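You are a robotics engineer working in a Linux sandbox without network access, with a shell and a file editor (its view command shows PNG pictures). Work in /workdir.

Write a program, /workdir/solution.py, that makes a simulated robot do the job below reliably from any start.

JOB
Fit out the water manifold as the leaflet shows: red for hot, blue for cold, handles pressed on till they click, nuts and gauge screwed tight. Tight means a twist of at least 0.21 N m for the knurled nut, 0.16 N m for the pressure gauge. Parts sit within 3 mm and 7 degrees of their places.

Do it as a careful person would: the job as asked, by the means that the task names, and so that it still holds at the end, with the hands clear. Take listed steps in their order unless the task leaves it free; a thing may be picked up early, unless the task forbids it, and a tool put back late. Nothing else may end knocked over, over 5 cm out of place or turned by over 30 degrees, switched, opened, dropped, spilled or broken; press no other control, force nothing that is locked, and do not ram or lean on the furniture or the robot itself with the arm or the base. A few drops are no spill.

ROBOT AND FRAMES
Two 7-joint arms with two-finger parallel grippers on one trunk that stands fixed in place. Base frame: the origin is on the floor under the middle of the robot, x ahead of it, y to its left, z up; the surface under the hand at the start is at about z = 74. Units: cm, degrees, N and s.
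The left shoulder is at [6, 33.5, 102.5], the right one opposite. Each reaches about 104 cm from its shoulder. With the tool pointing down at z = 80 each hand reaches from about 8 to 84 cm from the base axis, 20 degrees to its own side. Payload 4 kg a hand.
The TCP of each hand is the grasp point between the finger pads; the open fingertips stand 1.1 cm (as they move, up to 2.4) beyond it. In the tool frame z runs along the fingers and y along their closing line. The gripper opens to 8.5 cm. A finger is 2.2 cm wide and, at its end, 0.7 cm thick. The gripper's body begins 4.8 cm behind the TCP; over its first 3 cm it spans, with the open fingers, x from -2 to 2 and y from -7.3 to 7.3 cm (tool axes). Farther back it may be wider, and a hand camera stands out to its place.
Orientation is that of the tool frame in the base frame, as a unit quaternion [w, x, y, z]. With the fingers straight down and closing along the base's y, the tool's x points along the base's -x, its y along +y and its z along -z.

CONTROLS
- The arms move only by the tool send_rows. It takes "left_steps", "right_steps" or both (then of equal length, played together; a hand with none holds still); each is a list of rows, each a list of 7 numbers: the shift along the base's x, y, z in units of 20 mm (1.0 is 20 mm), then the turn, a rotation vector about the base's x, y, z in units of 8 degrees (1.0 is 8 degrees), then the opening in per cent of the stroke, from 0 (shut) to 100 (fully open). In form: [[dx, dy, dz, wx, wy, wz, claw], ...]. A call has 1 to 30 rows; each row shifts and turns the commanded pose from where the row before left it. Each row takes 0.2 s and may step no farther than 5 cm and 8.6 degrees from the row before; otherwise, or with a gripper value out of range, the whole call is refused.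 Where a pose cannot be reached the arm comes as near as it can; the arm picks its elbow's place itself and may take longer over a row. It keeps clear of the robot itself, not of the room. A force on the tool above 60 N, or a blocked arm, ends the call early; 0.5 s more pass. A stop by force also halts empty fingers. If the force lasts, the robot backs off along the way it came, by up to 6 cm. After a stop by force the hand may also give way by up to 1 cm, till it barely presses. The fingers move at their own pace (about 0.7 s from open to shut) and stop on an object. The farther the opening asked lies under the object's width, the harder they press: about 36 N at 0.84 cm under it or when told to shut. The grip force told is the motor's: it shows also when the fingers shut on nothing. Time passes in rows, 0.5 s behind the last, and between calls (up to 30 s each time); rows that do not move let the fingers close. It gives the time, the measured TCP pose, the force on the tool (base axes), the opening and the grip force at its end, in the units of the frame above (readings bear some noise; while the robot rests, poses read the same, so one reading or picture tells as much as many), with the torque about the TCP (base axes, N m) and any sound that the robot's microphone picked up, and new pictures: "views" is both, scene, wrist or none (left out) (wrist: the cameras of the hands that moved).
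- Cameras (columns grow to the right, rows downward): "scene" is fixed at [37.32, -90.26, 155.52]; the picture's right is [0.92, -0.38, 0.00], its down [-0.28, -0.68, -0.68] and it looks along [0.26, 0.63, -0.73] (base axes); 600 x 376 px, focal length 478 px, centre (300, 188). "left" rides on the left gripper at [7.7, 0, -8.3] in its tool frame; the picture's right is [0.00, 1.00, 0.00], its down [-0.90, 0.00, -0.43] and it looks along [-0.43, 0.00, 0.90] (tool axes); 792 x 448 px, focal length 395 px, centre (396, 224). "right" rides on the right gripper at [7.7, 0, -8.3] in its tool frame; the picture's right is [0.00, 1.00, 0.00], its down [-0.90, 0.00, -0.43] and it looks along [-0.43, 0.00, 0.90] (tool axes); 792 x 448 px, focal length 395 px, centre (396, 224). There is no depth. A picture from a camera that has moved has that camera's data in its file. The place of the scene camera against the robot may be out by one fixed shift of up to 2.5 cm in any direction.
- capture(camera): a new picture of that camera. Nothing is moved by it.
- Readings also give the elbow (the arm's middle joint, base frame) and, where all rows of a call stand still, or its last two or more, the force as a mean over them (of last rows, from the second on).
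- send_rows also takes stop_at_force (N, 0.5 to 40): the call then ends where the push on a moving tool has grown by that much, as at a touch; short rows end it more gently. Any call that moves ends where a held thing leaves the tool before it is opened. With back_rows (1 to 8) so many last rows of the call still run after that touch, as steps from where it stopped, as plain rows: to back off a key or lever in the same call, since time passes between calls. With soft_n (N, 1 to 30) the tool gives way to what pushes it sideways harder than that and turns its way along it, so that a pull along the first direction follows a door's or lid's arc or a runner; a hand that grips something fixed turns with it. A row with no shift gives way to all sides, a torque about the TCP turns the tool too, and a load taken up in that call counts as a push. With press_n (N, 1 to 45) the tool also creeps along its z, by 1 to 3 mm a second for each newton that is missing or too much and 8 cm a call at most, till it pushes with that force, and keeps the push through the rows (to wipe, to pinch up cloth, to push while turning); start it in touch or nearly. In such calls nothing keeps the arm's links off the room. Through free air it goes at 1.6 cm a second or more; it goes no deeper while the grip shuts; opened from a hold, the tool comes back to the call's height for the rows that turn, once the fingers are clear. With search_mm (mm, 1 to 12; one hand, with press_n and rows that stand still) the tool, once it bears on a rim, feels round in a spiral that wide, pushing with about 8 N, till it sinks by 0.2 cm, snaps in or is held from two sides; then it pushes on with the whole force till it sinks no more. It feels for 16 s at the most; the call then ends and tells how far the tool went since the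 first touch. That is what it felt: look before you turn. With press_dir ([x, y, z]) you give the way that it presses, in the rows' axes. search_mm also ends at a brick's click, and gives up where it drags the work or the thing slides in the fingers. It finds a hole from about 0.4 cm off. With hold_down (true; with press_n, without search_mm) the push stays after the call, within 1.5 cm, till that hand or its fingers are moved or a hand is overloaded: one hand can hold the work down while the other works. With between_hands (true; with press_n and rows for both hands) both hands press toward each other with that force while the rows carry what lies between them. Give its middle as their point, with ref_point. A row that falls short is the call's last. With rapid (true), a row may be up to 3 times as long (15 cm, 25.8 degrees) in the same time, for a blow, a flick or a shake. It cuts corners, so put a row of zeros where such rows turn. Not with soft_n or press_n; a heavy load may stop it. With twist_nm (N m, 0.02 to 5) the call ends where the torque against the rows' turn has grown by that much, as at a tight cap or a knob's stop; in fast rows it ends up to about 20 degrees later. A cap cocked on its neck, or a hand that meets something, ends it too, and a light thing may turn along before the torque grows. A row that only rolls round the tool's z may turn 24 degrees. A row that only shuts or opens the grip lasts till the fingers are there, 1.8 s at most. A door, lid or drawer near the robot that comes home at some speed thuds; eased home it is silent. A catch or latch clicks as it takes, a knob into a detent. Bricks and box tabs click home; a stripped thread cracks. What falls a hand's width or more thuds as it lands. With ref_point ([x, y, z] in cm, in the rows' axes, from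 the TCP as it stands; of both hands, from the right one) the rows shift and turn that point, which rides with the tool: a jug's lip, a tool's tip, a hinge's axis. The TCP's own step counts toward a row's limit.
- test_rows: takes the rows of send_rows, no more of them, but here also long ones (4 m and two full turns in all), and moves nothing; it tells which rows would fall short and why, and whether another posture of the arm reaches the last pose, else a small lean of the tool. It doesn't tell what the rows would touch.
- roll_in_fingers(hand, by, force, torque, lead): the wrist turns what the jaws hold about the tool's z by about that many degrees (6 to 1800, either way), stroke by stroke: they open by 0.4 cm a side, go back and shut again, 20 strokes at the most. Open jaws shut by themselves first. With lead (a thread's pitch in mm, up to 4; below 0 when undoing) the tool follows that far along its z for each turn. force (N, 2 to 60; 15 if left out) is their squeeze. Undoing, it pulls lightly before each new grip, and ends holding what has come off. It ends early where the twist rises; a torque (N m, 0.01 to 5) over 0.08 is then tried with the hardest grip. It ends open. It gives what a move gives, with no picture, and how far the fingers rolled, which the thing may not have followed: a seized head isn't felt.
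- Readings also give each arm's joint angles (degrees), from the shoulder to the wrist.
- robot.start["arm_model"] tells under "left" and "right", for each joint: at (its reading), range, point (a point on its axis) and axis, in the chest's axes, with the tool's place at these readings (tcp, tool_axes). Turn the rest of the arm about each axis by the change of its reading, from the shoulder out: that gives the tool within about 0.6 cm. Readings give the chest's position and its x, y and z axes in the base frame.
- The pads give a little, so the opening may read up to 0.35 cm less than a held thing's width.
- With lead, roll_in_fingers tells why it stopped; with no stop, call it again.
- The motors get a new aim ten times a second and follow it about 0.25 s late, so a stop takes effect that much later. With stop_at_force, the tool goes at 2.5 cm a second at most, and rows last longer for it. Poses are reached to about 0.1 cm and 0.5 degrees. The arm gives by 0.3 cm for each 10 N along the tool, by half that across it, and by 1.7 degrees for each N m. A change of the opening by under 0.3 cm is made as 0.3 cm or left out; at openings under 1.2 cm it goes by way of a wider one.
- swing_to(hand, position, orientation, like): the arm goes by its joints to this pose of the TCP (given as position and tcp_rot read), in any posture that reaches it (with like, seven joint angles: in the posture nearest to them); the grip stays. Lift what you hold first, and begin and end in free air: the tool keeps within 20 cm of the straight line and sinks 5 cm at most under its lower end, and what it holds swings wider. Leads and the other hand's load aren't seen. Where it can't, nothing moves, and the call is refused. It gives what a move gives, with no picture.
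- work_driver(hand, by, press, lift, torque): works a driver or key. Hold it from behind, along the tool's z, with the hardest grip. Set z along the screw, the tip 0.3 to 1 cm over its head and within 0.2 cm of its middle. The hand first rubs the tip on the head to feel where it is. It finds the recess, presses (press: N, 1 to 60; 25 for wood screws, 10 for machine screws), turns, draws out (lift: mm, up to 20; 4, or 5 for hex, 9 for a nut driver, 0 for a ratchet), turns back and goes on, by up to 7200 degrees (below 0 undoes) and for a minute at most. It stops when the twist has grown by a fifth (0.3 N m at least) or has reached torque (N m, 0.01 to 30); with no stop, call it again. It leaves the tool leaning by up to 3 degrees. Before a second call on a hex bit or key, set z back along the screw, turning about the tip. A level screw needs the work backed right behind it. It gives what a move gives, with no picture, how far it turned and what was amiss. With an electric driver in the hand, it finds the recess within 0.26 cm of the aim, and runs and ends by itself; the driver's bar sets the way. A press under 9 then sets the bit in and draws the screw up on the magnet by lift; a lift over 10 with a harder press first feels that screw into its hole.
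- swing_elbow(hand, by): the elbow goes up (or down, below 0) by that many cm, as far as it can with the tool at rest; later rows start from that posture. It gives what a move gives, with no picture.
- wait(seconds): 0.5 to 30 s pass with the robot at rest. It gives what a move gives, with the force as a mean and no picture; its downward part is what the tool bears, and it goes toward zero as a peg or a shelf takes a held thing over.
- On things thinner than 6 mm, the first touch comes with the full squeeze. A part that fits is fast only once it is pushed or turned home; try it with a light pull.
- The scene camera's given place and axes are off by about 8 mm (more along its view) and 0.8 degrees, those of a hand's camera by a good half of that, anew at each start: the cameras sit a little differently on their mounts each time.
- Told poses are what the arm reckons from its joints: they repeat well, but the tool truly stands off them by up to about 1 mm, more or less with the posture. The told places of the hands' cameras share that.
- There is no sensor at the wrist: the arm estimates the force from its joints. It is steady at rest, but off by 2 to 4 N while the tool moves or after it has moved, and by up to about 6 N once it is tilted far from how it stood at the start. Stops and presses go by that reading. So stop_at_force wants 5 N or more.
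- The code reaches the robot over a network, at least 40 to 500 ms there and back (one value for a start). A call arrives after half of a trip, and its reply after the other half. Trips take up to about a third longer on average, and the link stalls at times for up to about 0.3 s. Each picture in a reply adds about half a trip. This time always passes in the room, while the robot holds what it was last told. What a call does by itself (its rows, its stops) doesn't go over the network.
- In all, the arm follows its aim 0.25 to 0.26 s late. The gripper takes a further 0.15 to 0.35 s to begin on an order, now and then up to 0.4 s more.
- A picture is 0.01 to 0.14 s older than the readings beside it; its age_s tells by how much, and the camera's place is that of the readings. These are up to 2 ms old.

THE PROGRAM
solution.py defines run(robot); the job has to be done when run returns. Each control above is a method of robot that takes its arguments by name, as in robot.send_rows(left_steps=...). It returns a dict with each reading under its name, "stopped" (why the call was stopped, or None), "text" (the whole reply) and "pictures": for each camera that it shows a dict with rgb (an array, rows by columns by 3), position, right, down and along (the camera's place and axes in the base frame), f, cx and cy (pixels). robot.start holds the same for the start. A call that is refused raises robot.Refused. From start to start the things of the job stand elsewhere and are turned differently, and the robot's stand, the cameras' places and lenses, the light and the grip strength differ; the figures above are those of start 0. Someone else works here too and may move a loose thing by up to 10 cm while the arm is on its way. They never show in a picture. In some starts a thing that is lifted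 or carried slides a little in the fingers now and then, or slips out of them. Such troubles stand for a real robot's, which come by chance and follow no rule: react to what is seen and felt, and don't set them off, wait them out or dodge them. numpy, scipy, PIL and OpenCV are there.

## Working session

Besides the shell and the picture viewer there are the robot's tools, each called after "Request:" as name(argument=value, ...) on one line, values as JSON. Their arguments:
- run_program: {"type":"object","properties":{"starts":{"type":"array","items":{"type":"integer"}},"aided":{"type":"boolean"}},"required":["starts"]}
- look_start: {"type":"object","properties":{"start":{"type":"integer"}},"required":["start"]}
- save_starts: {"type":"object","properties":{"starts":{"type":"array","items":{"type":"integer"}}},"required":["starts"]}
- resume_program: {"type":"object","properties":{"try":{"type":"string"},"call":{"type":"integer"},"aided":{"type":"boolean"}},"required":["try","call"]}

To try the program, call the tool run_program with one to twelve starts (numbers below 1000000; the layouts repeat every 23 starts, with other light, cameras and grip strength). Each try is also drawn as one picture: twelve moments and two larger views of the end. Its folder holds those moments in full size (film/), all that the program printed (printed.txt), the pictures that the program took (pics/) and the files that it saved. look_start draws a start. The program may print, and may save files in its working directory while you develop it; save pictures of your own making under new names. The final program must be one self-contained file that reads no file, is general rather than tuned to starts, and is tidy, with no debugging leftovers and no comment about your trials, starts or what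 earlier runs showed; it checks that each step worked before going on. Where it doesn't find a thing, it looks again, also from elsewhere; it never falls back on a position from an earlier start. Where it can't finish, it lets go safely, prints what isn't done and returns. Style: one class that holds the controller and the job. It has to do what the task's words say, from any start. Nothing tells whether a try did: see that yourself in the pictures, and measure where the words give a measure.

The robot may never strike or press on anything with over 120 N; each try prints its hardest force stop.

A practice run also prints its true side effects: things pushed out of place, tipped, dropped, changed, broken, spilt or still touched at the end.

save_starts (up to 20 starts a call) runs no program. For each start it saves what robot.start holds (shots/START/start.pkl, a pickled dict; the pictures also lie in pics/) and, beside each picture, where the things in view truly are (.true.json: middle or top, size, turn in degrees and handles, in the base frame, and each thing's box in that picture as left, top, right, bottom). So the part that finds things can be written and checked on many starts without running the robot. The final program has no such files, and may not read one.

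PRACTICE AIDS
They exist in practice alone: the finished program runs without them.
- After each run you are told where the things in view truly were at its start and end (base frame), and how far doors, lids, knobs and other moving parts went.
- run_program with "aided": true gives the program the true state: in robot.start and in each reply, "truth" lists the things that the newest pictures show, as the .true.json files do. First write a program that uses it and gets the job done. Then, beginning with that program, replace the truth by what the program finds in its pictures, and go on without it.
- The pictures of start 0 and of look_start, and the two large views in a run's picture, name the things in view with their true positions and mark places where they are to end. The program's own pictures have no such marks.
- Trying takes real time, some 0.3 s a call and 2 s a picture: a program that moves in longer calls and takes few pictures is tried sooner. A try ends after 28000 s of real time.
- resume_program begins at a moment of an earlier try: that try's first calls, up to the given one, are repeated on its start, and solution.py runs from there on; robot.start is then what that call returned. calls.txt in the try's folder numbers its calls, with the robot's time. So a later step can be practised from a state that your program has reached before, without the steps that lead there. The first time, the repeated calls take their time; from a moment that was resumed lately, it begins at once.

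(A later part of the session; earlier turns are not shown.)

```bash
cd /workdir; sed -n 820,1200p dev/main.py
```

```text
                    found.append(scored(part, 0.04 * (order > 0)))
        for site in self.open_sites:
            if site.kind in blob.kinds and np.linalg.norm((site.centre - centre)[:2]) < 2 and centre[2] > TABLE + 5:
                part = posed(site, colour=blob.colour, level=False)
                found.append(scored(self.fit(part, views, (0.1, 0.1, 0.5, 3, 3, 5), (0.6, 0.4, 0.2, 0.1)), 0.0))
        propped = self.solid_heights[cell_of(centre + circle(2.5, 0))].max() > TABLE + 1
        if len(views) > 1 and propped and max([part.score for part in found], default=0) < SURE:
            for kind in blob.kinds:
                tries = [guess for axis in ("xy" if kind == "handle" else "x")
                         for tilt in tilts(axis, 20, 45, 70, 90, 110, 135, 160) for guess in guesses(kind, tilt)]
                for _, part in sorted(tries, key=lambda guess: -guess[0])[:4]:
                    self.fit(part, views, (1, 1, 1, 20, 20, 20), (0.7, 0.5, 0.4, 0.3, 0.2, 0.15, 0.1, 0.1))
                    if corners(part)[:, 2].min() > TABLE - 0.3:
                        found.append(scored(part, 0.1))
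        return max(found, key=lambda part: part.score, default=Record(kind=None, colour=blob.colour, centre=centre, score=0.0))

    def detect(self, views):
        """What the pictures show on the table besides the known loose parts, likeliest first."""
        found, tried = [], []
        blobs = [blob for view in views for colour in COLOURS for blob in self.blobs(view, colour)]
        for blob in sorted(blobs, key=lambda blob: (blob.colour == "plain", blob.rank)):
            middle = blob.pixels.mean(0)
            spot = self.ray(blob.view, middle[None], TABLE + 1.5)[0]
            settled = self.loose + [part for part in found if part.score > CERTAIN]
            hulls = [cv2.convexHull(self.project(blob.view, corners(part)).astype(np.float32))
                     for part in settled if blob.colour in (part.colour, "plain") or part.kind == "gauge"]
            if (all(cv2.pointPolygonTest(hull, tuple(middle), True) < -2 for hull in hulls)
                    and sum(colour == blob.colour and np.linalg.norm(spot - other) < 2.5 for colour, other in tried) < 3):
                tried.append((blob.colour, spot))
                found.append(self.explain(blob, views))
        kept = []
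        for part in sorted(found, key=lambda part: -part.score):
            if all(np.linalg.norm(part.centre - other.centre) > (2.6 if other.kind == "gauge" else 1.5)
                   for other in self.loose + kept):
                kept.append(part)
        return kept

    # ---------------------------------------------------------------- the scene

    def survey(self):
        """Pictures of the whole work area, straight down from above."""
        views = []
        for reach, bearing in ((38, -20), (58, -18), (76, -16), (76, 3), (76, 24), (58, 32), (56, 6), (36, 30)):
            eye = SHOULDER + turn("z", bearing) @ [reach, 0, 7.5]
            yaw = 180.0 + bearing
            views.append(self.look([(eye - tool_axes(yaw, -25) @ CAMERA_PLACE, yaw, -25.0)]))
        return views

    def spot_manifold(self, views):
        """The manifold's rough pose: a wood and brass oblong with table all round it."""
        counts = self.plan_view(views, BOARD_TOP)
        total = np.maximum(counts[1:].sum(0), 1)
        warm, green = (counts[WARM] + counts[RED] + counts[BLUE]) / total, counts[GREEN] / total
        offsets = np.stack(np.meshgrid(*[np.arange(-22, 22.1, CELL)] * 2, indexing="ij"), 2)
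        best = (-np.inf,)
        for yaw in np.arange(-30, 30.1, 1.0):
            local = np.abs(offsets @ turn("z", yaw)[:2, :2])
            outside = np.maximum(local[..., 0] - 8.5, local[..., 1] - 15)
            rim, surround = (outside < 0) & (outside > -1.5), (outside > 0) & (outside < 1.5)
            inside = (rim / rim.sum() + (outside < 0) / (outside < 0).sum()) / 2
            score = cv2.filter2D(warm - green, -1, inside) + cv2.filter2D(green - warm, -1, surround / surround.sum())
            cell = np.unravel_index(score.argmax(), score.shape)
            best = max(best, (score[cell], yaw, MAP_X[cell], MAP_Y[cell]))
        score, yaw, x, y = best
        axes = turn("z", yaw)
        return Record(kind="board", centre=np.array([x, y, TABLE]) - axes @ [5.0, 0, 0], axes=axes, score=score)

    def view_manifold(self):
        """Pictures of the manifold from four sides, which also show how the camera sits on the hand."""
        above = self.manifold.centre + self.manifold.axes @ [2.0, 0.0, 19.0]
        return [self.look([(above, yaw, 0.0)]) for yaw in (280.0, 200.0, 120.0, 50.0)]

    def measure_manifold(self, views):
        """Finds the manifold's exact pose and the camera's seat together; returns how well they fit."""
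        for _ in range(3):
            for self.manifold.kind, reaches in (("slab", (1.5, 1.2, 1.0, 1.0, 0.8, 0.6, 0.5, 0.4, 0.3)),
                                                ("board", (0.4, 0.3, 0.2, 0.2)),
                                                ("manifold", (0.2, 0.15, 0.12, 0.1, 0.1, 0.1, 0.1))):
                self.fit(self.manifold, views, (1, 1, 1e-3, 1e-3, 1e-3, 2), reaches, calibrate=True)
            support = np.median([self.edge_support(self.manifold, view) for view in views[-4:]])
            if support > 0.65:
                break
        return support

    def read_labels(self, views):
        """1 if the manifold's red label is on its +y side, -1 if the blue one is."""
        votes = 0
        for side, view in product((1, -1), views):
            label = placed(self.manifold, surface_points([(-3.1, -2.1, 6.3 * side, 8.7 * side, BOARD_TOP, BOARD_TOP)], 0.2))
            colours = self.sample(self.colours(view), self.project(view, label))
            votes += side * (np.mean(colours == RED) - np.mean(colours == BLUE))
        return np.sign(votes) or 1

    def map_scene(self, views):
        """Maps the table top and the heights of the manifold and of the leaflets on it."""
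        counts = self.plan_view(views, 0.0)
        green, sure = opened(counts[GREEN] > 0, 0.5), opened(counts[GREEN] > 0.4 * counts[1:].sum(0), 1.0)
        _, labels, stats, _ = cv2.connectedComponentsWithStats(sure.astype(np.uint8))
        top = labels == 1 + stats[1:, cv2.CC_STAT_AREA].argmax()
        table = footprint(np.c_[MAP_X[top], MAP_Y[top]])
        self.board = footprint(placed(self.manifold, manifold_solids()[0]))
        self.covered = table & ~green & ~widened(self.board, 1.5)
        broad = cv2.morphologyEx(self.covered.astype(np.uint8), cv2.MORPH_OPEN, np.ones((33, 33), np.uint8)) > 0
        ramp = np.zeros(MAP_X.shape, np.float32)
        for row in range(1, len(ramp)):
            ramp[row] = np.where(broad[row] | (ramp[row - 1] > 8) & ~green[row], ramp[row - 1] + 2.05 * CELL, 0)
        self.solid_heights = TABLE + np.minimum(ramp, 27.5)
        for solid in manifold_solids():
            self.raise_map(self.solid_heights, placed(self.manifold, solid))
        self.table = table & (ramp < 3)
        self.covered &= ~widened(ramp > 0, 1.0)

    @staticmethod
    def raise_map(heights, solid):
        cells = footprint(solid)
        heights[cells] = np.maximum(heights[cells], solid[:, 2].max())

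    def map_clutter(self, views):
        """Maps the pipe rack and, as clutter, all else that is seen to cover the table."""
        pipes = np.array([part.centre[:2] for part in self.loose if part.kind == "pipe" and lean(part) < 10])
        if len(pipes) > 1:
            along, across = np.linalg.svd(pipes - pipes.mean(0))[2]
            offsets = np.stack([MAP_X, MAP_Y], 2) - pipes.mean(0)
            rack = self.covered & (np.abs(offsets @ along) < 20) & (np.abs(offsets @ across) < 2.2)
            self.rack = opened(rack & ~self.under([part for part in self.loose if part.kind != "pipe"], 0.25), 0.75)
        cells = self.covered & ~widened(self.rack, 1.0)
        points, heights = np.stack([MAP_X, MAP_Y, np.full(MAP_X.shape, TABLE)], 2)[cells], widened(self.heights(), 0.25)
        cells[cells] = np.any([self.in_sight(points, self.camera(view)[0], heights)
                               & (self.sample(view.open, self.project(view, points)) > 0) for view in views], 0)
        self.clutter = opened(cells & ~self.under(self.loose, 1.5), 0.5)

    @staticmethod
    def under(parts, margin):
        """The map's cells under and round some parts."""
        return widened(np.any([footprint(corners(part)) for part in parts] + [np.zeros(MAP_X.shape, bool)], 0), margin)

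    def heights(self, parts=None):
        """The height map with some parts on it, or all."""
        heights = np.maximum(self.solid_heights, TABLE + RACK_TOP * self.rack + CLUTTER_TOP * self.clutter)
        for part in self.loose + self.fitted if parts is None else parts:
            for solid in SHAPES[part.kind].solids:
                self.raise_map(heights, placed(part, solid))
        return heights.astype(np.float32)

    def study_scene(self):
        """Finds the manifold and the parts, and maps what is in the way."""
        self.park_left_arm()
        for _ in range(3):
            self.take_easy_posture()
            views = self.survey()
            self.learn_table_colour(views)
            self.manifold = self.spot_manifold(views)
            views += self.view_manifold()
            if self.measure_manifold(views) > 0.55:
                break
        else:
            raise RuntimeError("the manifold was not found")
        self.hot_side = self.read_labels(views)
        self.open_sites = self.sites()
        self.map_scene(views)
        doubts = self.take_stock(views)
        self.map_clutter(views)
        self.clear_up(doubts)
        if not self.missing():
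            self.strangers = widened(self.clutter, 0.5)

    def refit(self, part, views):
        """A copy of a loose part, corrected and scored by new pictures."""
        spread = (0.4, 0.4, 1e-3, 1e-3, 1e-3, 8) if part.level else (0.15, 0.15, 0.1, 3, 3, 3)
        return self.judge(self.fit(posed(part), views, spread, (0.5, 0.3, 0.2, 0.12, 0.08, 0.08)), views)

    def missing(self):
        """How many parts of each kind and colour are wanted and not found."""
        return (Counter((site.kind, site.colour) for site in self.open_sites)
                - Counter((part.kind, part.colour) for part in self.loose))

    def take_stock(self, views, least=SURE):
        """Brings the list of loose parts up to date with new pictures; returns the finds that stay in doubt."""
        kept, shaky = [], []
        for part in self.loose:
            seen = self.views_of(part.centre, views)
            checked = self.refit(part, seen) if seen else part
            if not seen or checked.score > SURE:
                kept.append(checked)
            elif checked.score > 0.4 or len(seen) < 2:
                shaky.append(posed(part, score=SURE + 0.001))
        self.loose, doubts = kept, []
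        for part in sorted(self.detect(views) + shaky, key=lambda part: -part.score):
            apart = all(np.linalg.norm(part.centre - other.centre) > 1.5 for other in self.loose)
            if apart and not self.strangers[cell_of(part.centre)]:
                wanted = part.score > least and self.missing()[part.kind, part.colour]
                (self.loose if wanted else doubts).append(part)
        bare = opened(self.plan_view(views, 0.0)[GREEN] > 0, 0.5)
        self.clutter = opened(self.clutter & ~bare & ~self.under(self.loose, 1.5), 0.5)
        return doubts

    def look_around(self, point, least=SURE):
        """Looks at a place from three sides, and takes stock."""
        views, bearing = [], azimuth(point - SHOULDER)
        for side in (-60, 0, 60):
            yaw = 180 + bearing + side
            eye = np.r_[point[:2], TABLE + 30] + turn("z", bearing + 1.5 * side) @ [-3 if side == 0 else 8, 0, 0]
            for _ in range(12):
                place = eye - tool_axes(yaw, -20) @ CAMERA_PLACE
                if posture(place, yaw, -20)[1] < 1.5:
                    break
                eye = eye + 0.12 * (np.array([55, -30, eye[2]]) - eye)
            self.travel((place, yaw, -20.0), 8.5, views="wrist")
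            views.append(self.view())
        return self.take_stock(views, least)

    def clear_up(self, doubts, least=SURE):
        """Looks closer at doubtful finds while a part of their colour is missing."""
        for _ in range(6):
            missing = self.missing()
            colours = {colour for _, colour in missing} | ({"brass"} if missing["gauge", "plain"] else set())
            doubts = [part for part in doubts if part.colour in colours]
            if not doubts:
                break
            point = min(doubts, key=lambda part: np.linalg.norm(part.centre - self.manifold.centre) / 100 - part.score).centre
            self.look_around(point, least)
            doubts = [part for part in doubts if np.linalg.norm(part.centre - point) > 7]

    def look_everywhere(self, least=SURE):
        self.travel((HOME, 180.0, 0.0), 8.5)
        self.clear_up(self.take_stock(self.survey() + self.view_manifold(), least), least)

    # ---------------------------------------------------------------- planning

    def room(self, parts):
        """Height maps with these parts on them and everything widened, by the widening."""
        heights = self.heights(parts)
        return {radius: widened(heights, radius) for radius in (0.0, 0.25, 0.5, 0.75)}

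    def all_but(self, *parts):
        return [other for other in self.loose + self.fitted if all(other is not part for part in parts)]

    def mates(self, site):
        """The fitted parts that the part for a site goes on."""
        return [other for other in self.fitted if np.linalg.norm((other.centre - site.centre)[:2]) < 1.5]

    def outlook(self, part):
        """The room as it will be, at worst, when a part's turn comes."""
        order = list(PARTS)
        return self.room(self.fitted + [site for site in self.open_sites if order.index(site.kind) <= order.index(part.kind)])

    @staticmethod
    def clear(room, squeeze, pose, widths):
        """Whether the hand is free at a pose, with its fingers anywhere between some openings."""
        axes = tool_axes(*pose[1:])
        for points, radius, margin in zip(hand_points(*np.round(widths, 1)), (squeeze.pads, squeeze.body), (0.08, 0.4)):
            points = pose[0] + points @ axes.T
            if (points[:, 2] - room[radius][cell_of(points)]).min() < margin:
                return False
        return True

    @staticmethod
    def grip_on(part, yaw, pitch, aside=0.0):
        """Where the tool has to be to take a part with this yaw and pitch, and how wide the part is there.

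        aside: how far off the part's axis the pads take it, along the way that the tool is headed.
        """
        axes, kind = tool_axes(yaw, pitch), PARTS[part.kind]
        crosswise = abs(part.axes[:, 2] @ axes[:, 1]) < 0.2
        by_body, shallow = crosswise or aside and part.kind == "handle", pitch == 0 and lean(part) < 10
        body_alone = by_body and (part.kind != "handle" or shallow or aside)
        spans = ((placed(part, SHAPES[part.kind].solids[0]) if body_alone else corners(part)) - part.centre) @ axes[:, 1]
        point = part.centre + (kind.grip * part.axes[:, 2] if by_body else axes[:, 1] * (spans.max() + spans.min()) / 2)
        point = point + aside * turn("z", yaw)[:, 0]
        sin, cos = abs(np.sin(np.radians(pitch))), np.cos(np.radians(pitch))
        depth = kind.depth if shallow else max(kind.depth, 0.9)
        share = min(1.0, (point[2] - corners(part)[:, 2].min() - 0.15) / (depth * cos + 1.1 * sin))
        width = np.ptp(spans)
        inside = np.array([np.sign(pitch) * 1.1 * (1 - share), 0, tip_length(width) - share * depth])
        return point - axes @ inside, width, crosswise and not aside

    def distrust(self, part, yaw, pitch):
        """The cost of a way to take a part that has already failed."""
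        return 3 * sum(np.linalg.norm(centre - part.centre) < 1 and abs(yaw - pose[1]) < 25 and abs(pitch - pose[2]) < 20
                       for centre, pose in self.misses) ** 2

    def holds(self, part, room, anyhow=False):
        """The ways in which the hand can take a part where it is, easiest first; with anyhow, also askew."""
        round_part = part.kind != "handle" and not 6 < lean(part) < 174
        square = 0.0 if round_part else azimuth(part.axes[:, 0 if part.kind == "handle" else 2])
        grips = [*product(square + np.arange(0, 360, 15 if round_part or anyhow else 90), PITCHES, [0])]
        if anyhow and part.kind == "handle":
            grips += product((square, square + 180), PITCHES[:1], (-2.35, 2.35))
        elif anyhow and round_part:
            grips += product(np.arange(0, 360, 10), PITCHES, (-0.6, 0.6))
        ways = [part]
        if part.kind in ("pipe", "ferrule"):
            ways = [way for way in (part, posed(part, axes=part.axes @ turn("x", 180))) if lean(way) < 174]
        found, yaw_now = [], self.yaw
        for way, (yaw, pitch, aside) in product(ways, grips):
            place, width, crosswise = self.grip_on(way, yaw, pitch, aside)
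            yaw, strain = posture(place, yaw, pitch)
            if width > 7.4 or strain + posture(place + 5 * UP, yaw, pitch, 73.2)[1] == np.inf:
                continue
            for squeeze in SQUEEZES:
                if self.clear(room, squeeze, (place, yaw, pitch), (width, width + squeeze.play)):
                    ahead = turn("z", yaw)[:, 0] @ way.axes[:, 2]
                    skew = 0 if round_part else round(abs((yaw - square + 45) % 90 - 45))
                    found.append(Record(
                        part=way, pose=(place, yaw, pitch), skew=skew, width=width, opening=width + squeeze.play,
                        lean=np.degrees(np.arctan2(ahead, way.axes[2, 2])) if crosswise and not skew else None,
                        cost=strain + squeeze.cost + abs(aside) + 3 * (skew > 0) + skew / 10 + abs(pitch) / 16
                        + abs(yaw - yaw_now) / 300 + self.distrust(part, yaw, pitch)))
                    break
        return sorted(found, key=lambda hold: hold.cost)

    def pinches(self, part, room):
        """Makeshift holds on a part in a nook, by whatever bit of it the pads can reach; easiest first."""
        points = np.vstack([np.linspace(solid[:, None], solid, 9).reshape(-1, 3) for solid in
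                            (solid[::len(solid) // 24 + 1] for solid in SHAPES[part.kind].solids)]) @ part.axes.T
        found = []
        for yaw, pitch in product(azimuth(self.manifold.axes[:, 0]) + np.arange(0, 360, 15), (0, -8, 8, -16, 16, -28)):
            axes = tool_axes(yaw, pitch)
            x, y, z = (points @ axes).T
            for aside, depth in product(np.arange(-2, 2.1, 0.25), (0.5, 0.8, 1.2, 1.6)):
                swept = (np.abs(x - aside) < 1.3) & (z < z.min() + depth + 0.2)
                taken = (np.abs(x - aside) < 1.0) & (z < z.min() + depth - 0.1)
                if taken.sum() < 10 or np.ptp(x[taken]) < 0.4:
                    continue
                low, high = y[taken].min(), y[taken].max()
                width, middle = high - low, (high + low) / 2
                faces = [np.c_[x, z][taken & (np.abs(y - side) < 0.1)].mean(0) for side in (low, high)]
                slant = np.linalg.norm(faces[0] - faces[1]) / max(width, 0.1)
                wedge = np.ptp(y[(np.abs(x - aside) < 1.5) & (z < z.min() + depth + 0.4)]) - width
                span = 2 * np.abs(y[swept] - middle).max()
                place = part.centre + axes @ [aside, middle, z.min() + depth - tip_length(width)]
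                counted, strain = posture(place, yaw, pitch)
                if not 0.8 < width < span + 0.1 < 8 or slant > 0.5 or wedge > 0.8 or strain == np.inf:
                    continue
                pose = (place, counted, pitch)
                squeezes = list(takewhile(lambda squeeze: self.clear(room, squeeze, pose, (width, min(span + squeeze.play, 8.5))),
                                          (BARELY, *SQUEEZES[::-1])))
                if squeezes:
                    found.append(Record(
                        part=part, pose=pose, skew=True, width=width, opening=span + squeezes[-1].play, lean=None,
                        cost=strain + squeezes[-1].cost / 2 + abs(aside) + 8 * slant + 8 * wedge - 2 * depth + abs(pitch) / 16
                        + self.distrust(part, counted, pitch)))
        return sorted(found, key=lambda hold: hold.cost)

    @staticmethod
    def carried(hold, yaw, pitch, centre):
        """The tool pose that brings a held part's middle to a point, and the part as it is there."""
        swing = tool_axes(yaw, pitch) @ tool_axes(*hold.pose[1:]).T
        return ((centre + swing @ (hold.pose[0] - hold.part.centre), yaw, pitch),
                posed(hold.part, centre=centre, axes=swing @ hold.part.axes))

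    def way_onto(self, site, hold, room):
        """The best tool pose for fitting a part straight from a hold, with its cost, or None."""
        if hold.lean is None:
            return None
        pitch = hold.pose[2] + hold.lean
        if abs(pitch) > PARTS[site.kind].slant + 1 or site.kind == "handle" and hold.width > 2:
            return None
        options = []
        for yaw in azimuth(self.manifold.axes[:, 0]) + np.arange(0, 360, 180 if site.kind == "handle" else 15):
            (place, _, _), _ = self.carried(hold, yaw, pitch, site.centre)
            yaw, strain = posture(place, yaw, pitch)
            strain += posture(place + UP * (PARTS[site.kind].entry + 2.5), yaw, pitch, 73.0)[1]
            for squeeze in SQUEEZES[:2]:
                if strain < np.inf and self.clear(room, squeeze, (place, yaw, pitch), (hold.width, hold.width + 0.9)):
                    options.append((strain / 2 + squeeze.cost + abs(yaw - 180) / 120, yaw, place))
                    break
        cost, yaw, place = min(options, key=lambda option: option[0], default=(None,) * 3)
        return None if cost is None else (cost, (place, yaw, pitch))

    def free_spots(self, room, start, end):
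        """Bare places on the table within easy reach, handiest between two points first."""
        bare = (self.table & (room[0.25] < TABLE + 0.1)).astype(np.uint8)
        radius = cv2.distanceTransform(bare, cv2.DIST_L2, 5) * CELL
        spots = np.stack([MAP_X, MAP_Y, np.full(MAP_X.shape, TABLE)], 2)
        reach = np.linalg.norm((spots - SHOULDER)[..., :2], axis=2)
        cost = (np.linalg.norm(spots - start, axis=2) + np.linalg.norm(spots - end, axis=2)) / 6 - np.minimum(radius, 8)
        cost[(radius < 3.5) | (reach < 30) | (reach > 70)] = np.inf
        chosen = []
        while len(chosen) < 60 and cost.min() < np.inf:
            chosen.append(spots[np.unravel_index(cost.argmin(), cost.shape)])
```

```bash
cd /workdir; sed -n 1200,1606p dev/main.py
```

```text
            chosen.append(spots[np.unravel_index(cost.argmin(), cost.shape)])
            cost[np.linalg.norm(spots - chosen[-1], axis=2) < 4] = np.inf
        return chosen

    def ways_down(self, hold, swing, spots, room):
        """Tool poses that set a part down on bare places after pitching it by an angle, easiest first: cost, pose, part."""
        pitch, options = hold.pose[2] + swing, []
        for yaw in range(0, 360, 20) if -60 < pitch < 51 else ():
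            (offset, _, _), part = self.carried(hold, yaw, pitch, resting(self.carried(hold, yaw, pitch, 0 * UP)[1], 0).centre)
            for rank, spot in enumerate(spots):
                counted, strain = posture(spot + offset, yaw, pitch)
                if strain < 3.5:
                    options.append((strain + rank / 25 + abs(counted - hold.pose[1]) / 200, (spot + offset, counted, pitch),
                                    posed(part, centre=spot + part.centre)))
        return (option for option in sorted(options, key=lambda option: option[0])
                if self.clear(room, SQUEEZES[0], option[1], (hold.width, hold.width + 1.2)))

    @staticmethod
    def swings(hold):
        """The pitches that turn a part in this hold upright or, if it is upside down, toward its side."""
        if hold.lean is None:
            return []
        if lean(hold.part) < 115:
            return [hold.lean]
        sides = (90, -90) if hold.part.kind != "handle" else (103, -103, 135, -135) if hold.width > 2 else ()
        return [wrap(hold.lean + side) for side in sides if abs(side) < lean(hold.part) - 10]

    def plan(self, part, stage, site=None, away=None):
        """A move for a part, or None.

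        "fit" it on a site, "stand" it up, "lay" it where it can be stood up, "free" it from a nook, or
        "shift" it to where it stays easy to take, and away from another part.
        """
        room = self.room(self.all_but(part))
        later = self.outlook(part) if stage == "shift" else self.room(self.all_but(part, *self.mates(site)))
        spots = [] if stage == "fit" else self.free_spots(room, part.centre, (site or part).centre)
        spots = [spot for spot in spots if away is None or np.linalg.norm(spot - away.centre) > 13]

        def serves(then):
            if stage in ("shift", "free"):
                return any(hold.cost < 1.5 for hold in self.holds(then, later))
            if then.kind == "handle" and 115 < lean(then) < 150:
                return True
            holds = [hold for hold in self.holds(then, room) if hold.cost < 5]
            if lean(then) < 10:
                return any(self.way_onto(site, hold, later) for hold in holds[:12])
            return any(any(self.ways_down(hold, swing, spots, room)) for hold in holds for swing in self.swings(hold))

        def way(hold):
            if stage == "fit":
                return self.way_onto(site, hold, later)
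            swings = [0] if stage != "stand" else [] if part.kind == "pipe" else self.swings(hold)
            ways = (found for swing in swings for found in self.ways_down(hold, swing, spots, room))
            ways = islice(ways, 300) if stage == "lay" else islice(ways, 0, 90, 5)
            return next(((cost, pose) for cost, pose, then in ways if serves(then)), None)

        anyhow = stage in ("lay", "shift")
        holds = self.pinches(part, room) if stage == "free" else self.holds(part, room, anyhow)
        tries = ((hold, way(hold)) for hold in holds[:None if stage in ("fit", "stand") else 12])
        options = list(islice((option for option in tries if option[1]), 4 if stage == "fit" else 2))
        if not options:
            return None
        hold, (cost, pose) = min(options, key=lambda option: option[0].cost + option[1][0])
        return Record(stage=stage, part=part, hold=hold, pose=pose, cost=hold.cost + cost)

    def plan_clearing(self, part):
        """A move that takes a neighbour out of a part's way, or None."""
        def best_cost(*gone):
            holds = self.holds(part, self.room(self.all_but(part, *gone)), anyhow=True)
            return holds[0].cost if holds else np.inf

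        near = [other for other in self.loose if other is not part and np.linalg.norm(other.centre - part.centre) < 12
                and (other.kind != "pipe" or lean(other) > 10)]
        near.sort(key=lambda other: np.linalg.norm(other.centre - part.centre))
        now = best_cost()
        for group in [[other] for other in near] + [near]:
            if best_cost(*group) < now - 0.5:
                for other in group:
                    if plan := self.plan(other, "shift", away=part):
                        return plan
        return None

    def plan_rescue(self):
        """A move that saves a part from being hemmed in by those that are fitted before it, or None."""
        for part in self.loose:
            later = self.outlook(part)
            if part.kind == "pipe" or any(hold.cost < 5 for hold in self.holds(part, later)):
                continue
            now, then = (self.holds(part, room, anyhow=True) for room in (self.room(self.fitted), later))
            if now and (not then or then[0].cost > now[0].cost + 2):
                if plan := self.plan(part, "shift") or self.plan_clearing(part):
                    return plan
        return None

    def next_plan(self, site):
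        """The easiest move toward fitting any part that belongs on a site, or None."""
        parts = [part for part in self.loose if (part.kind, part.colour) == (site.kind, site.colour)]
        parts = [part for part in parts if np.linalg.norm(part.centre - site.centre) < 2] or parts
        best = None
        for stage, detour in (("fit", 0), ("stand", 12), ("lay", 24)):
            for part in parts:
                plan = self.plan(part, stage, site) if best is None or best.cost > detour else None
                if plan and (best is None or plan.cost + detour < best.cost):
                    best = posed(plan, cost=plan.cost + detour)
        nested = [part for part in parts if widened(self.board, 2.0)[cell_of(part.centre)]]
        makeshifts = chain((self.plan(part, "free", site) for part in nested), map(self.plan_clearing, parts))
        return best or next(filter(None, makeshifts), None)

    # ---------------------------------------------------------------- handling

    def in_hand(self):
        """The held part in the base frame."""
        return posed(self.held, centre=self.tcp + self.axes @ self.held.centre, axes=self.axes @ self.held.axes)

    def pose_for(self, centre, yaw, pitch):
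        """The tool pose that brings the held part's middle to a point."""
        return centre - tool_axes(yaw, pitch) @ self.held.centre, yaw, pitch

    def pick(self, plan):
        """Takes a part, after a last look at it. Returns whether it is in the hand."""
        hold = plan.hold
        _, yaw, pitch = hold.pose
        retry = any(np.linalg.norm(centre - plan.part.centre) < 0.6 for centre, _ in self.misses)
        self.travel(hold.pose, hold.opening, views="wrist")
        self.misses.append((plan.part.centre, hold.pose))
        part = self.refit(hold.part, [self.view()])
        unsure = part.score < LIKELY - 0.05 or np.linalg.norm(part.centre - hold.part.centre) > 0.6
        if unsure and not retry:
            return False
        if unsure or pitch > 20:
            part = hold.part
        if part.kind == "handle" or 6 < lean(part) < 174:
            yaw += azimuth((part.axes @ hold.part.axes.T)[:, 0])
        (aim, _, _), _ = self.carried(hold, yaw, pitch, part.centre)
        self.move([(np.r_[aim[:2], self.tcp[2]], yaw, pitch)])
        if self.lower((aim + 0.3 * UP, yaw, pitch), 10, stride=0.5):
            return False
        self.settle_at((aim, yaw, pitch))
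        place, axes = self.tcp, self.axes
        self.set_opening(0)
        least, most = (0.7, hold.opening) if hold.skew else (hold.width - 0.45, hold.width + 0.35)
        if self.reading["stopped"] or not least < self.width < most:
            self.set_opening(hold.opening)
            return False
        centre = (part.centre - place) @ axes
        centre[1] -= (aim - place) @ axes[:, 1]
        self.held = posed(part, centre=centre, axes=axes.T @ part.axes, width=self.width)
        self.loose = [other for other in self.loose if other is not plan.part]
        self.misses.pop()
        return True

    def release(self, play):
        part = self.in_hand()
        self.held = None
        self.set_opening(part.width + play)
        return part

    def set_down(self, pose, tries=3):
        """Sets the held part down on the table, elsewhere if something has come to lie there."""
        self.travel(pose)
        place, yaw, pitch = pose
        axes = tool_axes(yaw, pitch)
        place = place + UP * (TABLE - corners(posed(self.held, centre=place + axes @ self.held.centre,
                                                    axes=axes @ self.held.axes))[:, 2].min())
        if not self.lower((place + 0.5 * UP, yaw, pitch), 8, stride=0.5):
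            self.lower((place - 0.15 * UP, yaw, pitch), 6, stride=0.12)
        if self.tcp[2] > place[2] + 0.6 and tries > 1:
            self.clutter = self.clutter | self.under([self.in_hand()], 1.5)
            self.rise_to(self.tcp[2] + CLUTTER_TOP)
            self.put_back(tries - 1)
        else:
            self.loose.append(posed(resting(self.release(1.2), TABLE), level=True))

    def put_back(self, tries=3):
        """Sets the held part down on a bare place nearby, to take it afresh."""
        room = self.room(self.all_but())
        hold = Record(part=self.in_hand(), pose=self.pose, width=self.width)
        way = next(self.ways_down(hold, 0.0, self.free_spots(room, self.tcp, self.tcp), room), None)
        if way is None:
            raise RuntimeError("there is no place to set it down")
        self.set_down(way[1], tries)

    def put_on(self, site, pose):
        """Brings the held part onto its place and pushes it home; returns whether it went there."""
        kind = PARTS[site.kind]
        seat, yaw, pitch = self.pose_for(site.centre, *pose[1:])
        self.travel(pose)
        self.heard = ""
        for _ in range(2):
            self.settle_at((seat + UP * (kind.entry + 0.7), yaw, pitch))
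            self.lower((seat - 0.1 * UP, yaw, pitch), 7, stride=0.25)
            if site.kind == "handle":
                for force in (35, 45, 45):
                    if "snap" not in self.heard:
                        self.press(force, **({"search_mm": 4} if self.tcp[2] > seat[2] + 0.45 else {}))
                if "snap" in self.heard or self.tcp[2] < seat[2] + kind.leeway:
                    return True
            else:
                if self.tcp[2] > seat[2] + 0.25:
                    self.press(10, search_mm=5)
                if self.tcp[2] > seat[2] + 0.3:
                    self.lower((np.r_[self.tcp[:2], seat[2] - 0.1], yaw, pitch), 9)
                if self.tcp[2] < seat[2] + kind.leeway:
                    return True
            self.rise_to(seat[2] + kind.entry + 0.7)
        return False

    def stroke(self, site, play, longest):
        """The least pitch, and the yaws from first to last, of a good stroke that screws a part in."""
        room, middle = self.room(self.all_but(*self.mates(site))), 180 + azimuth(site.centre - SHOULDER)
        best = (0.0, [])
        for pitch in (0, -3, -6, -10, -15, -20):
            run, runs = [], [[]]
            for yaw in middle + np.arange(105, -106, -15):
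                place, width, _ = self.grip_on(site, yaw, pitch)
                free = posture(place, yaw, pitch)[1] < np.inf and self.clear(room, BARELY, (place, yaw, pitch), (width + play,))
                run = (run + [yaw])[-longest:] if free else []
                runs.append(run)
            run = max(runs, key=lambda run: (len(run), -abs(np.mean(run or 0) - middle - 30)))
            if len(run) > len(best[1]) + 2 * (len(best[1]) > 3):
                best = (pitch, run)
        return best if len(best[1]) > 2 else (0.0, [middle + 45, middle + 30, middle + 15])

    def screw(self, site):
        """Screws a nut or the gauge in, stroke by stroke, and tightens it; returns whether it is tight."""
        kind = PARTS[site.kind]
        width, turned = self.grip_on(site, 0.0, 0.0)[1], 0.0
        (pitch, yaws), (last_pitch, last_yaws) = self.stroke(site, 0.5, 15), self.stroke(site, width / 2, 3)

        def at(yaw, pitch, ahead=0.0):
            depth = min(kind.screw, THREAD_PITCH * (turned + ahead) / 360)
            return self.grip_on(posed(site, centre=site.centre - UP * depth), yaw, pitch)[0], yaw, pitch

        def regrip(yaw, pitch):
            self.set_opening(width + 0.6)
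            shares = np.linspace(0, 1, int(abs(yaw - self.yaw) / 30) + 2)
            self.move([at(self.yaw + share * (yaw - self.yaw), self.pitch + share * (pitch - self.pitch))
                       for share in shares], stride=1.0)
            self.settle_at(at(yaw, pitch), 0.08)
            self.set_opening(width - 0.3)
            if abs(self.width - width) > 0.35:
                raise RuntimeError(f"the {site.kind} is not between the fingers")

        def tighten(torque):
            regrip(last_yaws[0], last_pitch)
            self.reading = self.robot.roll_in_fingers(hand="right", by=30, force=40, torque=torque)
            return "torque" in str(self.reading["stopped"])

        if np.linalg.norm(self.tcp - site.centre) > 4:
            self.travel(at(yaws[0], pitch), width + 1.0)
            self.lower(at(yaws[0], pitch), 8, stride=0.5)
        full, stops, tight = 360 * kind.screw / THREAD_PITCH, 0, False
        while not tight and turned < 2 * full and stops < 8:
            regrip(yaws[0], pitch)
            stopped = self.play(self.rows_along([at(yaw, pitch, yaws[0] - yaw) for yaw in yaws[1:]], sweep=8.5), twist_nm=0.35)
            turned += yaws[0] - self.yaw
            stops += bool(stopped)
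            if (stopped or turned > full) and (turned > 0.7 * full or stops > 4):
                tight = any(tighten(torque) for torque in kind.twists)
        self.set_opening(width + 0.6)
        return tight

    # ---------------------------------------------------------------- the job

    def sites(self):
        """What goes where, in the leaflet's order."""
        def site(kind, colour, x, y):
            return Record(kind=kind, colour=colour, axes=self.manifold.axes,
                          centre=placed(self.manifold, np.array([x, y, PARTS[kind].seat])))

        sides = [("red" if y * self.hot_side > 0 else "blue", y) for y in BRANCHES]
        return ([site("handle", colour, STEM_X, y) for colour, y in sides] + [site("gauge", "plain", PORT_X, 0)]
                + [site("pipe", colour, 0, y) for colour, y in sides]
                + [site("ferrule", "brass", 0, y) for y in BRANCHES] + [site("nut", "plain", 0, y) for y in BRANCHES])

    def evidence(self, part, view):
        """How clearly a picture shows a part on its place: a nut by its steel top, a ferrule by hiding its pipe."""
        if part.kind == "nut":
            points, colours = placed(part, circle(1.3, 1.2)), COLOURS["plain"]
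        elif part.kind == "ferrule":
            facing = turn("z", azimuth(self.camera(view)[0] - part.centre))
            points = part.centre + surface_points([(0.8, 0.8, -0.3, 0.3, -0.3, 0.3)], 0.1) @ facing.T
            colours = COLOURS["plain"] + COLOURS["brass"]
        else:
            return self.overlap(part, view)
        return np.isin(self.sample(self.colours(view), self.project(view, points)), colours).mean()

    def in_place(self, site):
        """Checks by a picture from close above that a part is on a site."""
        above = site.centre + 8.5 * UP
        if np.linalg.norm((self.tcp - above)[:2]) > 4:
            self.travel((above, 180.0, 0.0), 6.0)
        self.rise_to(above[2] - 2)
        return self.evidence(site, self.look([(above, self.yaw, 0.0)])) > 0.4

    def finish(self, site):
        """Screws a part that has been put on tight, if it has a thread; returns whether it is then seen in place."""
        screw = PARTS[site.kind].screw
        part = posed(site, centre=site.centre - UP * screw, tight=not screw)
        for _ in range(3):
            self.fitted.append(part)
            try:
                part.tight = part.tight or self.screw(site)
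            except self.troubles as trouble:
                self.recover(trouble)
            self.fitted.pop()
            if not self.in_place(part):
                return False
            if part.tight:
                break
        self.fitted.append(part)
        return True

    def carry_out(self, plan, site=None):
        """Makes a planned move, and finds the part again if that goes wrong; returns whether the part is now fitted."""
        lost_at = None
        try:
            if not self.pick(plan):
                lost_at = plan.part.centre
            elif plan.stage != "fit":
                self.set_down(plan.pose)
                if plan.hold.skew or lean(plan.part) > 115:
                    lost_at = self.loose.pop().centre
            elif not self.put_on(site, plan.pose):
                self.put_back()
                lost_at = self.loose.pop().centre
            else:
                self.release(0.7)
        except self.troubles as trouble:
            lost_at = self.tcp
            self.recover(trouble)
            if plan.stage == "fit" and site.kind in ("ferrule", "nut") and self.in_place(site):
                lost_at = None
        if plan.stage == "fit" and lost_at is None:
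            if self.finish(site):
                return True
            lost_at = site.centre
        if lost_at is not None:
            self.look_around(lost_at)
        return False

    def recover(self, trouble=None):
        """Gets the hand free and empty after a move that did not get through."""
        if self.held is None or self.width < 0.5:
            self.held = None
            self.set_opening(min(self.width + 0.6, 8.5))
        with suppress(*self.troubles):
            self.rise_to(self.tcp[2] + 6)
            if str(trouble) == "out of reach":
                self.take_easy_posture()
        for let_go in (self.put_back, self.put_back, self.let_down):
            with suppress(*self.troubles):
                if self.held:
                    let_go()

    def let_down(self):
        """Lowers the held part straight down till it touches, and leaves it there."""
        self.lower((np.r_[self.tcp[:2], TABLE], self.yaw, self.pitch), 6)
        self.release(1.2)
        self.rise_to(self.tcp[2] + 6)

    def install(self, site):
        """Fits the part that belongs on a site; returns whether it is fitted."""
        searches = [SURE, LIKELY]
        for _ in range(12):
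            try:
                plan = self.next_plan(site)
                if plan is None:
                    if not searches:
                        break
                    self.look_everywhere(searches.pop(0))
                elif self.carry_out(plan, site):
                    return True
            except self.troubles as trouble:
                self.recover(trouble)
        return False

    def do_job(self):
        self.study_scene()
        for _ in range(6):
            plan = self.plan_rescue()
            if plan is None:
                break
            with suppress(*self.troubles):
                self.carry_out(plan)
        for _ in range(2):
            for site in list(self.open_sites):
                underneath = {"ferrule": 1, "nut": 2}.get(site.kind, 0)
                if len(self.mates(site)) == underneath and self.install(site):
                    self.open_sites = [other for other in self.open_sites if other is not site]

    def run(self):
        try:
            self.do_job()
            self.travel((HOME, 180.0, 0.0), 8.5)
        except self.troubles as trouble:
            print(f"Stopped: {trouble}")
            self.recover()
        for site in self.open_sites:
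            print(f"Not done: the {site.colour} {site.kind} at {site.centre.round(1)}")
        for part in self.fitted:
            if not part.tight:
                print(f"Not tight: the {part.kind} at {part.centre.round(1)}")


def run(robot):
    ManifoldFitter(robot).run()
```

```bash
cd /workdir; cat tmp/p1.py | head -120; cat dev/d4.py; cat tmp/lib.py
```

```text
s=open('dev/main.py').read()
def rep(a,b,n=1):
    global s
    assert s.count(a)==n,(s.count(a),a)
    s=s.replace(a,b)
rep('''            if self.held and "left the tool" in str(self.reading["stopped"]):''',
    '''            if self.held and ("left the tool" in str(self.reading["stopped"]) or self.width < 0.4):''')
rep(s[s.index('    def travel(self'):s.index('    def take_easy_posture')],'''    def travel(self, goal, width=None, **options):
        """Rises, then goes to just over a goal, with the fingers opening to a width on the way."""
        for afresh in (False, True):
            path = self.route(goal, width)
            if path[0][0][2] > self.tcp[2] + 0.3:
                self.rise_to(path[0][0][2])
            joints = self.reading["right_joint angles"]
            twisted = not self.held and (joints[5] < 0 or abs(joints[4]) > 100)
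            if afresh or twisted or abs(joints[0]) > 100 or self.tcp[2] < path[0][0][2] - 0.5:
                self.take_easy_posture()
                path = self.route(goal, width)
            elif abs(joints[2]) > 25:
                self.reading = self.robot.swing_elbow(hand="right", by=30)
            if width is not None:
                self.claw = float(np.clip(width / 0.0852, 0, 100))
            stopped = self.play(self.rows_along(path[1:]) + self.still(2), **options)
            if stopped != "out of reach":
                break
        if stopped:
            raise RuntimeError(stopped)

''')
rep('''        self.rise_to(TABLE + 26)
        self.reading''','''        self.rise_to(TABLE + 26)
        for _ in range(6):
            if self.tcp[2] < TABLE + 20:
                self.play(self.rows_along([(self.tcp + 0.15 * (HOME - self.tcp) + 3 * UP, self.yaw, 0.7 * self.pitch)], 2.5))
        self.reading''')
rep('position=[45.0, -40.0, 106.0],','position=HOME.tolist(),')
rep('EASY_POSTURE = [','HOME, EASY_POSTURE = np.array([45.0, -40.0, 106.0]), [')
rep('self.travel((np.array([45.0, -40.0, 100.0]), 180.0, 0.0), 8.5)','self.travel((HOME, 180.0, 0.0), 8.5)',2)
rep('''        part.score = float(np.average(marks[:3], weights=(3, 2, 1)[:len(marks)])) if marks else 0.0
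''','''        buried = part.level and self.solid_heights[cell_of(part.centre)] > part.centre[2] + 0.5
        part.score = float(np.average(marks[:3], weights=(3, 2, 1)[:len(marks)])) if marks and not buried else 0.0
''')
rep('''        propped = self.solid_heights''','''        for site in self.open_sites:
            if site.kind in blob.kinds and np.linalg.norm((site.centre - centre)[:2]) < 2 and centre[2] > TABLE + 5:
                part = posed(site, colour=blob.colour, level=False)
                found.append(scored(self.fit(part, views, (0.1, 0.1, 0.5, 3, 3, 5), (0.6, 0.4, 0.2, 0.1)), 0.0))
        propped = self.solid_heights''')
rep('''else (103, -103) if hold.width > 2 else ()''','''else (103, -103, 135, -135) if hold.width > 2 else ()''')
rep('''        """The pitches that turn a part in this hold upright or, if it is upside down, onto its side."""''',
    '''        """The pitches that turn a part in this hold upright or, if it is upside down, toward its side."""''')
rep('''            holds = [hold for hold in self.holds(then, room) if hold.cost < 5]
''','''            if then.kind == "handle" and 115 < lean(then) < 150:
                return True
            holds = [hold for hold in self.holds(then, room) if hold.cost < 5]
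''')
rep('''        best = None
        for stage, detour''','''        parts = [part for part in parts if np.linalg.norm(part.centre - site.centre) < 2] or parts
        best = None
        for stage, detour''')
rep('''        return best or next(filter(None, map(self.plan_clearing, parts)), None)
''','''        makeshifts = (planner(part) for planner in (self.plan_clearing, self.plan_drag) for part in parts)
        return best or next(filter(None, makeshifts), None)
''')
rep('''    def plan_rescue(self):''','''    def plan_drag(self, part):
        """A move that draws a part out of a nook, with the shut fingers pressed on it, or None."""
        room, squeeze = self.room(self.all_but(part)), Record(pads=0.0, body=0.0)
        points, space = corners(part), self.free_space(room)
        crest = np.r_[points[points[:, 2] > points[:, 2].max() - 0.3, :2].mean(0), points[:, 2].max() + tip_length(0)]
        square, options = azimuth(self.manifold.axes[:, 0]), []
        for heading, yaw, aside in product(range(0, 360, 45), range(0, 360, 90), np.arange(-1.2, 1.3, 0.3)):
            ahead, across, _ = turn("z", square + heading).T
            start = crest + aside * across
            yaw, strain = posture(start, square + yaw, 0)
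            for length in range(22):
                place, cell = start + length * ahead, cell_of(part.centre + length * ahead)
                if (posture(place, yaw, 0)[1] == np.inf or not self.clear(room, squeeze, (place, yaw, 0), (0,))
                        or length > 1 and room[0.0][cell] > part.centre[2] or not self.table[cell]):
                    break
                if length > 2 and space[cell] > 2:
                    cost = strain + 3 * abs(aside) + length / 4 + 2 * max(0, 5 - space[cell])
                    options.append(Record(stage="drag", part=part, start=(start, yaw, 0), pose=(place, yaw, 0), cost=cost))
        return min(options, key=lambda option: option.cost, default=None)

    def plan_rescue(self):''')
rep('''    def free_spots(self, room, start, end):
        """Bare places on the table within easy reach, handiest between two points first."""
        bare = (self.table & (room[0.25] < TABLE + 0.1)).astype(np.uint8)
        radius = cv2.distanceTransform(bare, cv2.DIST_L2, 5) * CELL
''','''    def free_space(self, room):
        """For each cell of the map, how far the table is bare round it."""
        return cv2.distanceTransform((self.table & (room[0.25] < TABLE + 0.1)).astype(np.uint8), cv2.DIST_L2, 5) * CELL

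    def free_spots(self, room, start, end):
        """Bare places on the table within easy reach, handiest between two points first."""
        radius = self.free_space(room)
''')
rep('''    def release(self, play):''','''    def drag(self, plan):
        """Presses the shut fingers on a part and slides it along."""
        start, yaw, pitch = plan.start
        self.travel(plan.start, 0.0)
        if self.lower((start - 0.7 * UP, yaw, pitch), 6):
            end = np.r_[plan.pose[0][:2], self.tcp[2]]
            self.play(self.rows_along([(end, yaw, pitch)], 0.5), press_n=8, press_dir=[0, 0, -1], stop_at_force=20)
        self.rise_to(self.tcp[2] + 2)

    def release(self, play):''')
rep('''        full, stops, tight = 360''','''        if np.linalg.norm(self.tcp - site.centre) > 4:
            self.travel(at(yaws[0], pitch), width + 1.0)
            self.lower(at(yaws[0], pitch), 8, stride=0.5)
        full, stops, tight = 360''')
rep(s[s.index('    def in_place(self'):s.index('    def recover(self')],'''    def in_place(self, site):
        """Checks by a picture from close above that a part is on a site."""
        above = site.centre + 8.5 * UP
        if np.linalg.norm((self.tcp - above)[:2]) > 4:
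            self.travel((above, 180.0, 0.0), 6.0)
        self.rise_to(above[2] - 2)
        return self.evidence(site, self.look([(above, self.yaw, 0.0)])) > 0.4

    def finish(self, site):
        """Screws a part that has been put on tight, if it has a thread; returns whether it is then seen in place."""

RNG=np.random.default_rng()
class Enough(Exception): pass
def _put_on(s,site,pose):
    n=getattr(s,'dropped',None)
    if n is None: n=s.dropped=set()
    if id(site) not in n and RNG.random()<CHANCE.get(site.kind,0):
        n.add(id(site))
        own=RNG.random()<OWN
        goal=placed(s.manifold,np.array([RNG.uniform(-1,8),RNG.choice([-7.5,0,7.5,-7.5,7.5,13,-13])+RNG.uniform(-1.5,1.5),3.]))
        if own:
            s.travel(pose); seat,y,p=s.pose_for(site.centre,*pose[1:]); s.settle_at((seat+UP*(PARTS[site.kind].entry+0.5),y,p))
        else: s.travel(s.pose_for(goal,*pose[1:]))
        s.release(0.8)
        raise RuntimeError('TESTDROP '+site.kind+' own'*own)
    return _put(s,site,pose)
_put=Dbg.put_on; Dbg.put_on=_put_on
_screw=Dbg.screw
Dbg.screw=lambda s,site: True if not getattr(s,'dropped',None) or id(site) not in s.dropped else _screw(s,site)
_every=Dbg.look_everywhere
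def _look(s,*a):
    s.every=getattr(s,'every',0)+1
    if s.every<4 and len(s.robot.calls)<800: _every(s,*a)
Dbg.look_everywhere=_look
CHANCE=dict(handle=0.3,gauge=0.3,pipe=0.3,ferrule=0.7,nut=0.3); OWN=0.25
class Patch:
    def __init__(p,f='dev/main.py'): p.f=f; p.s=open(f).read()
    def rep(p,a,b,n=1):
        assert p.s.count(a)==n,(p.s.count(a),a)
        p.s=p.s.replace(a,b)
    def cut(p,a,b,new=''): p.rep(p.s[p.s.index(a):p.s.index(b,p.s.index(a))],new)
    def save(p): open(p.f,'w').write(p.s)
```

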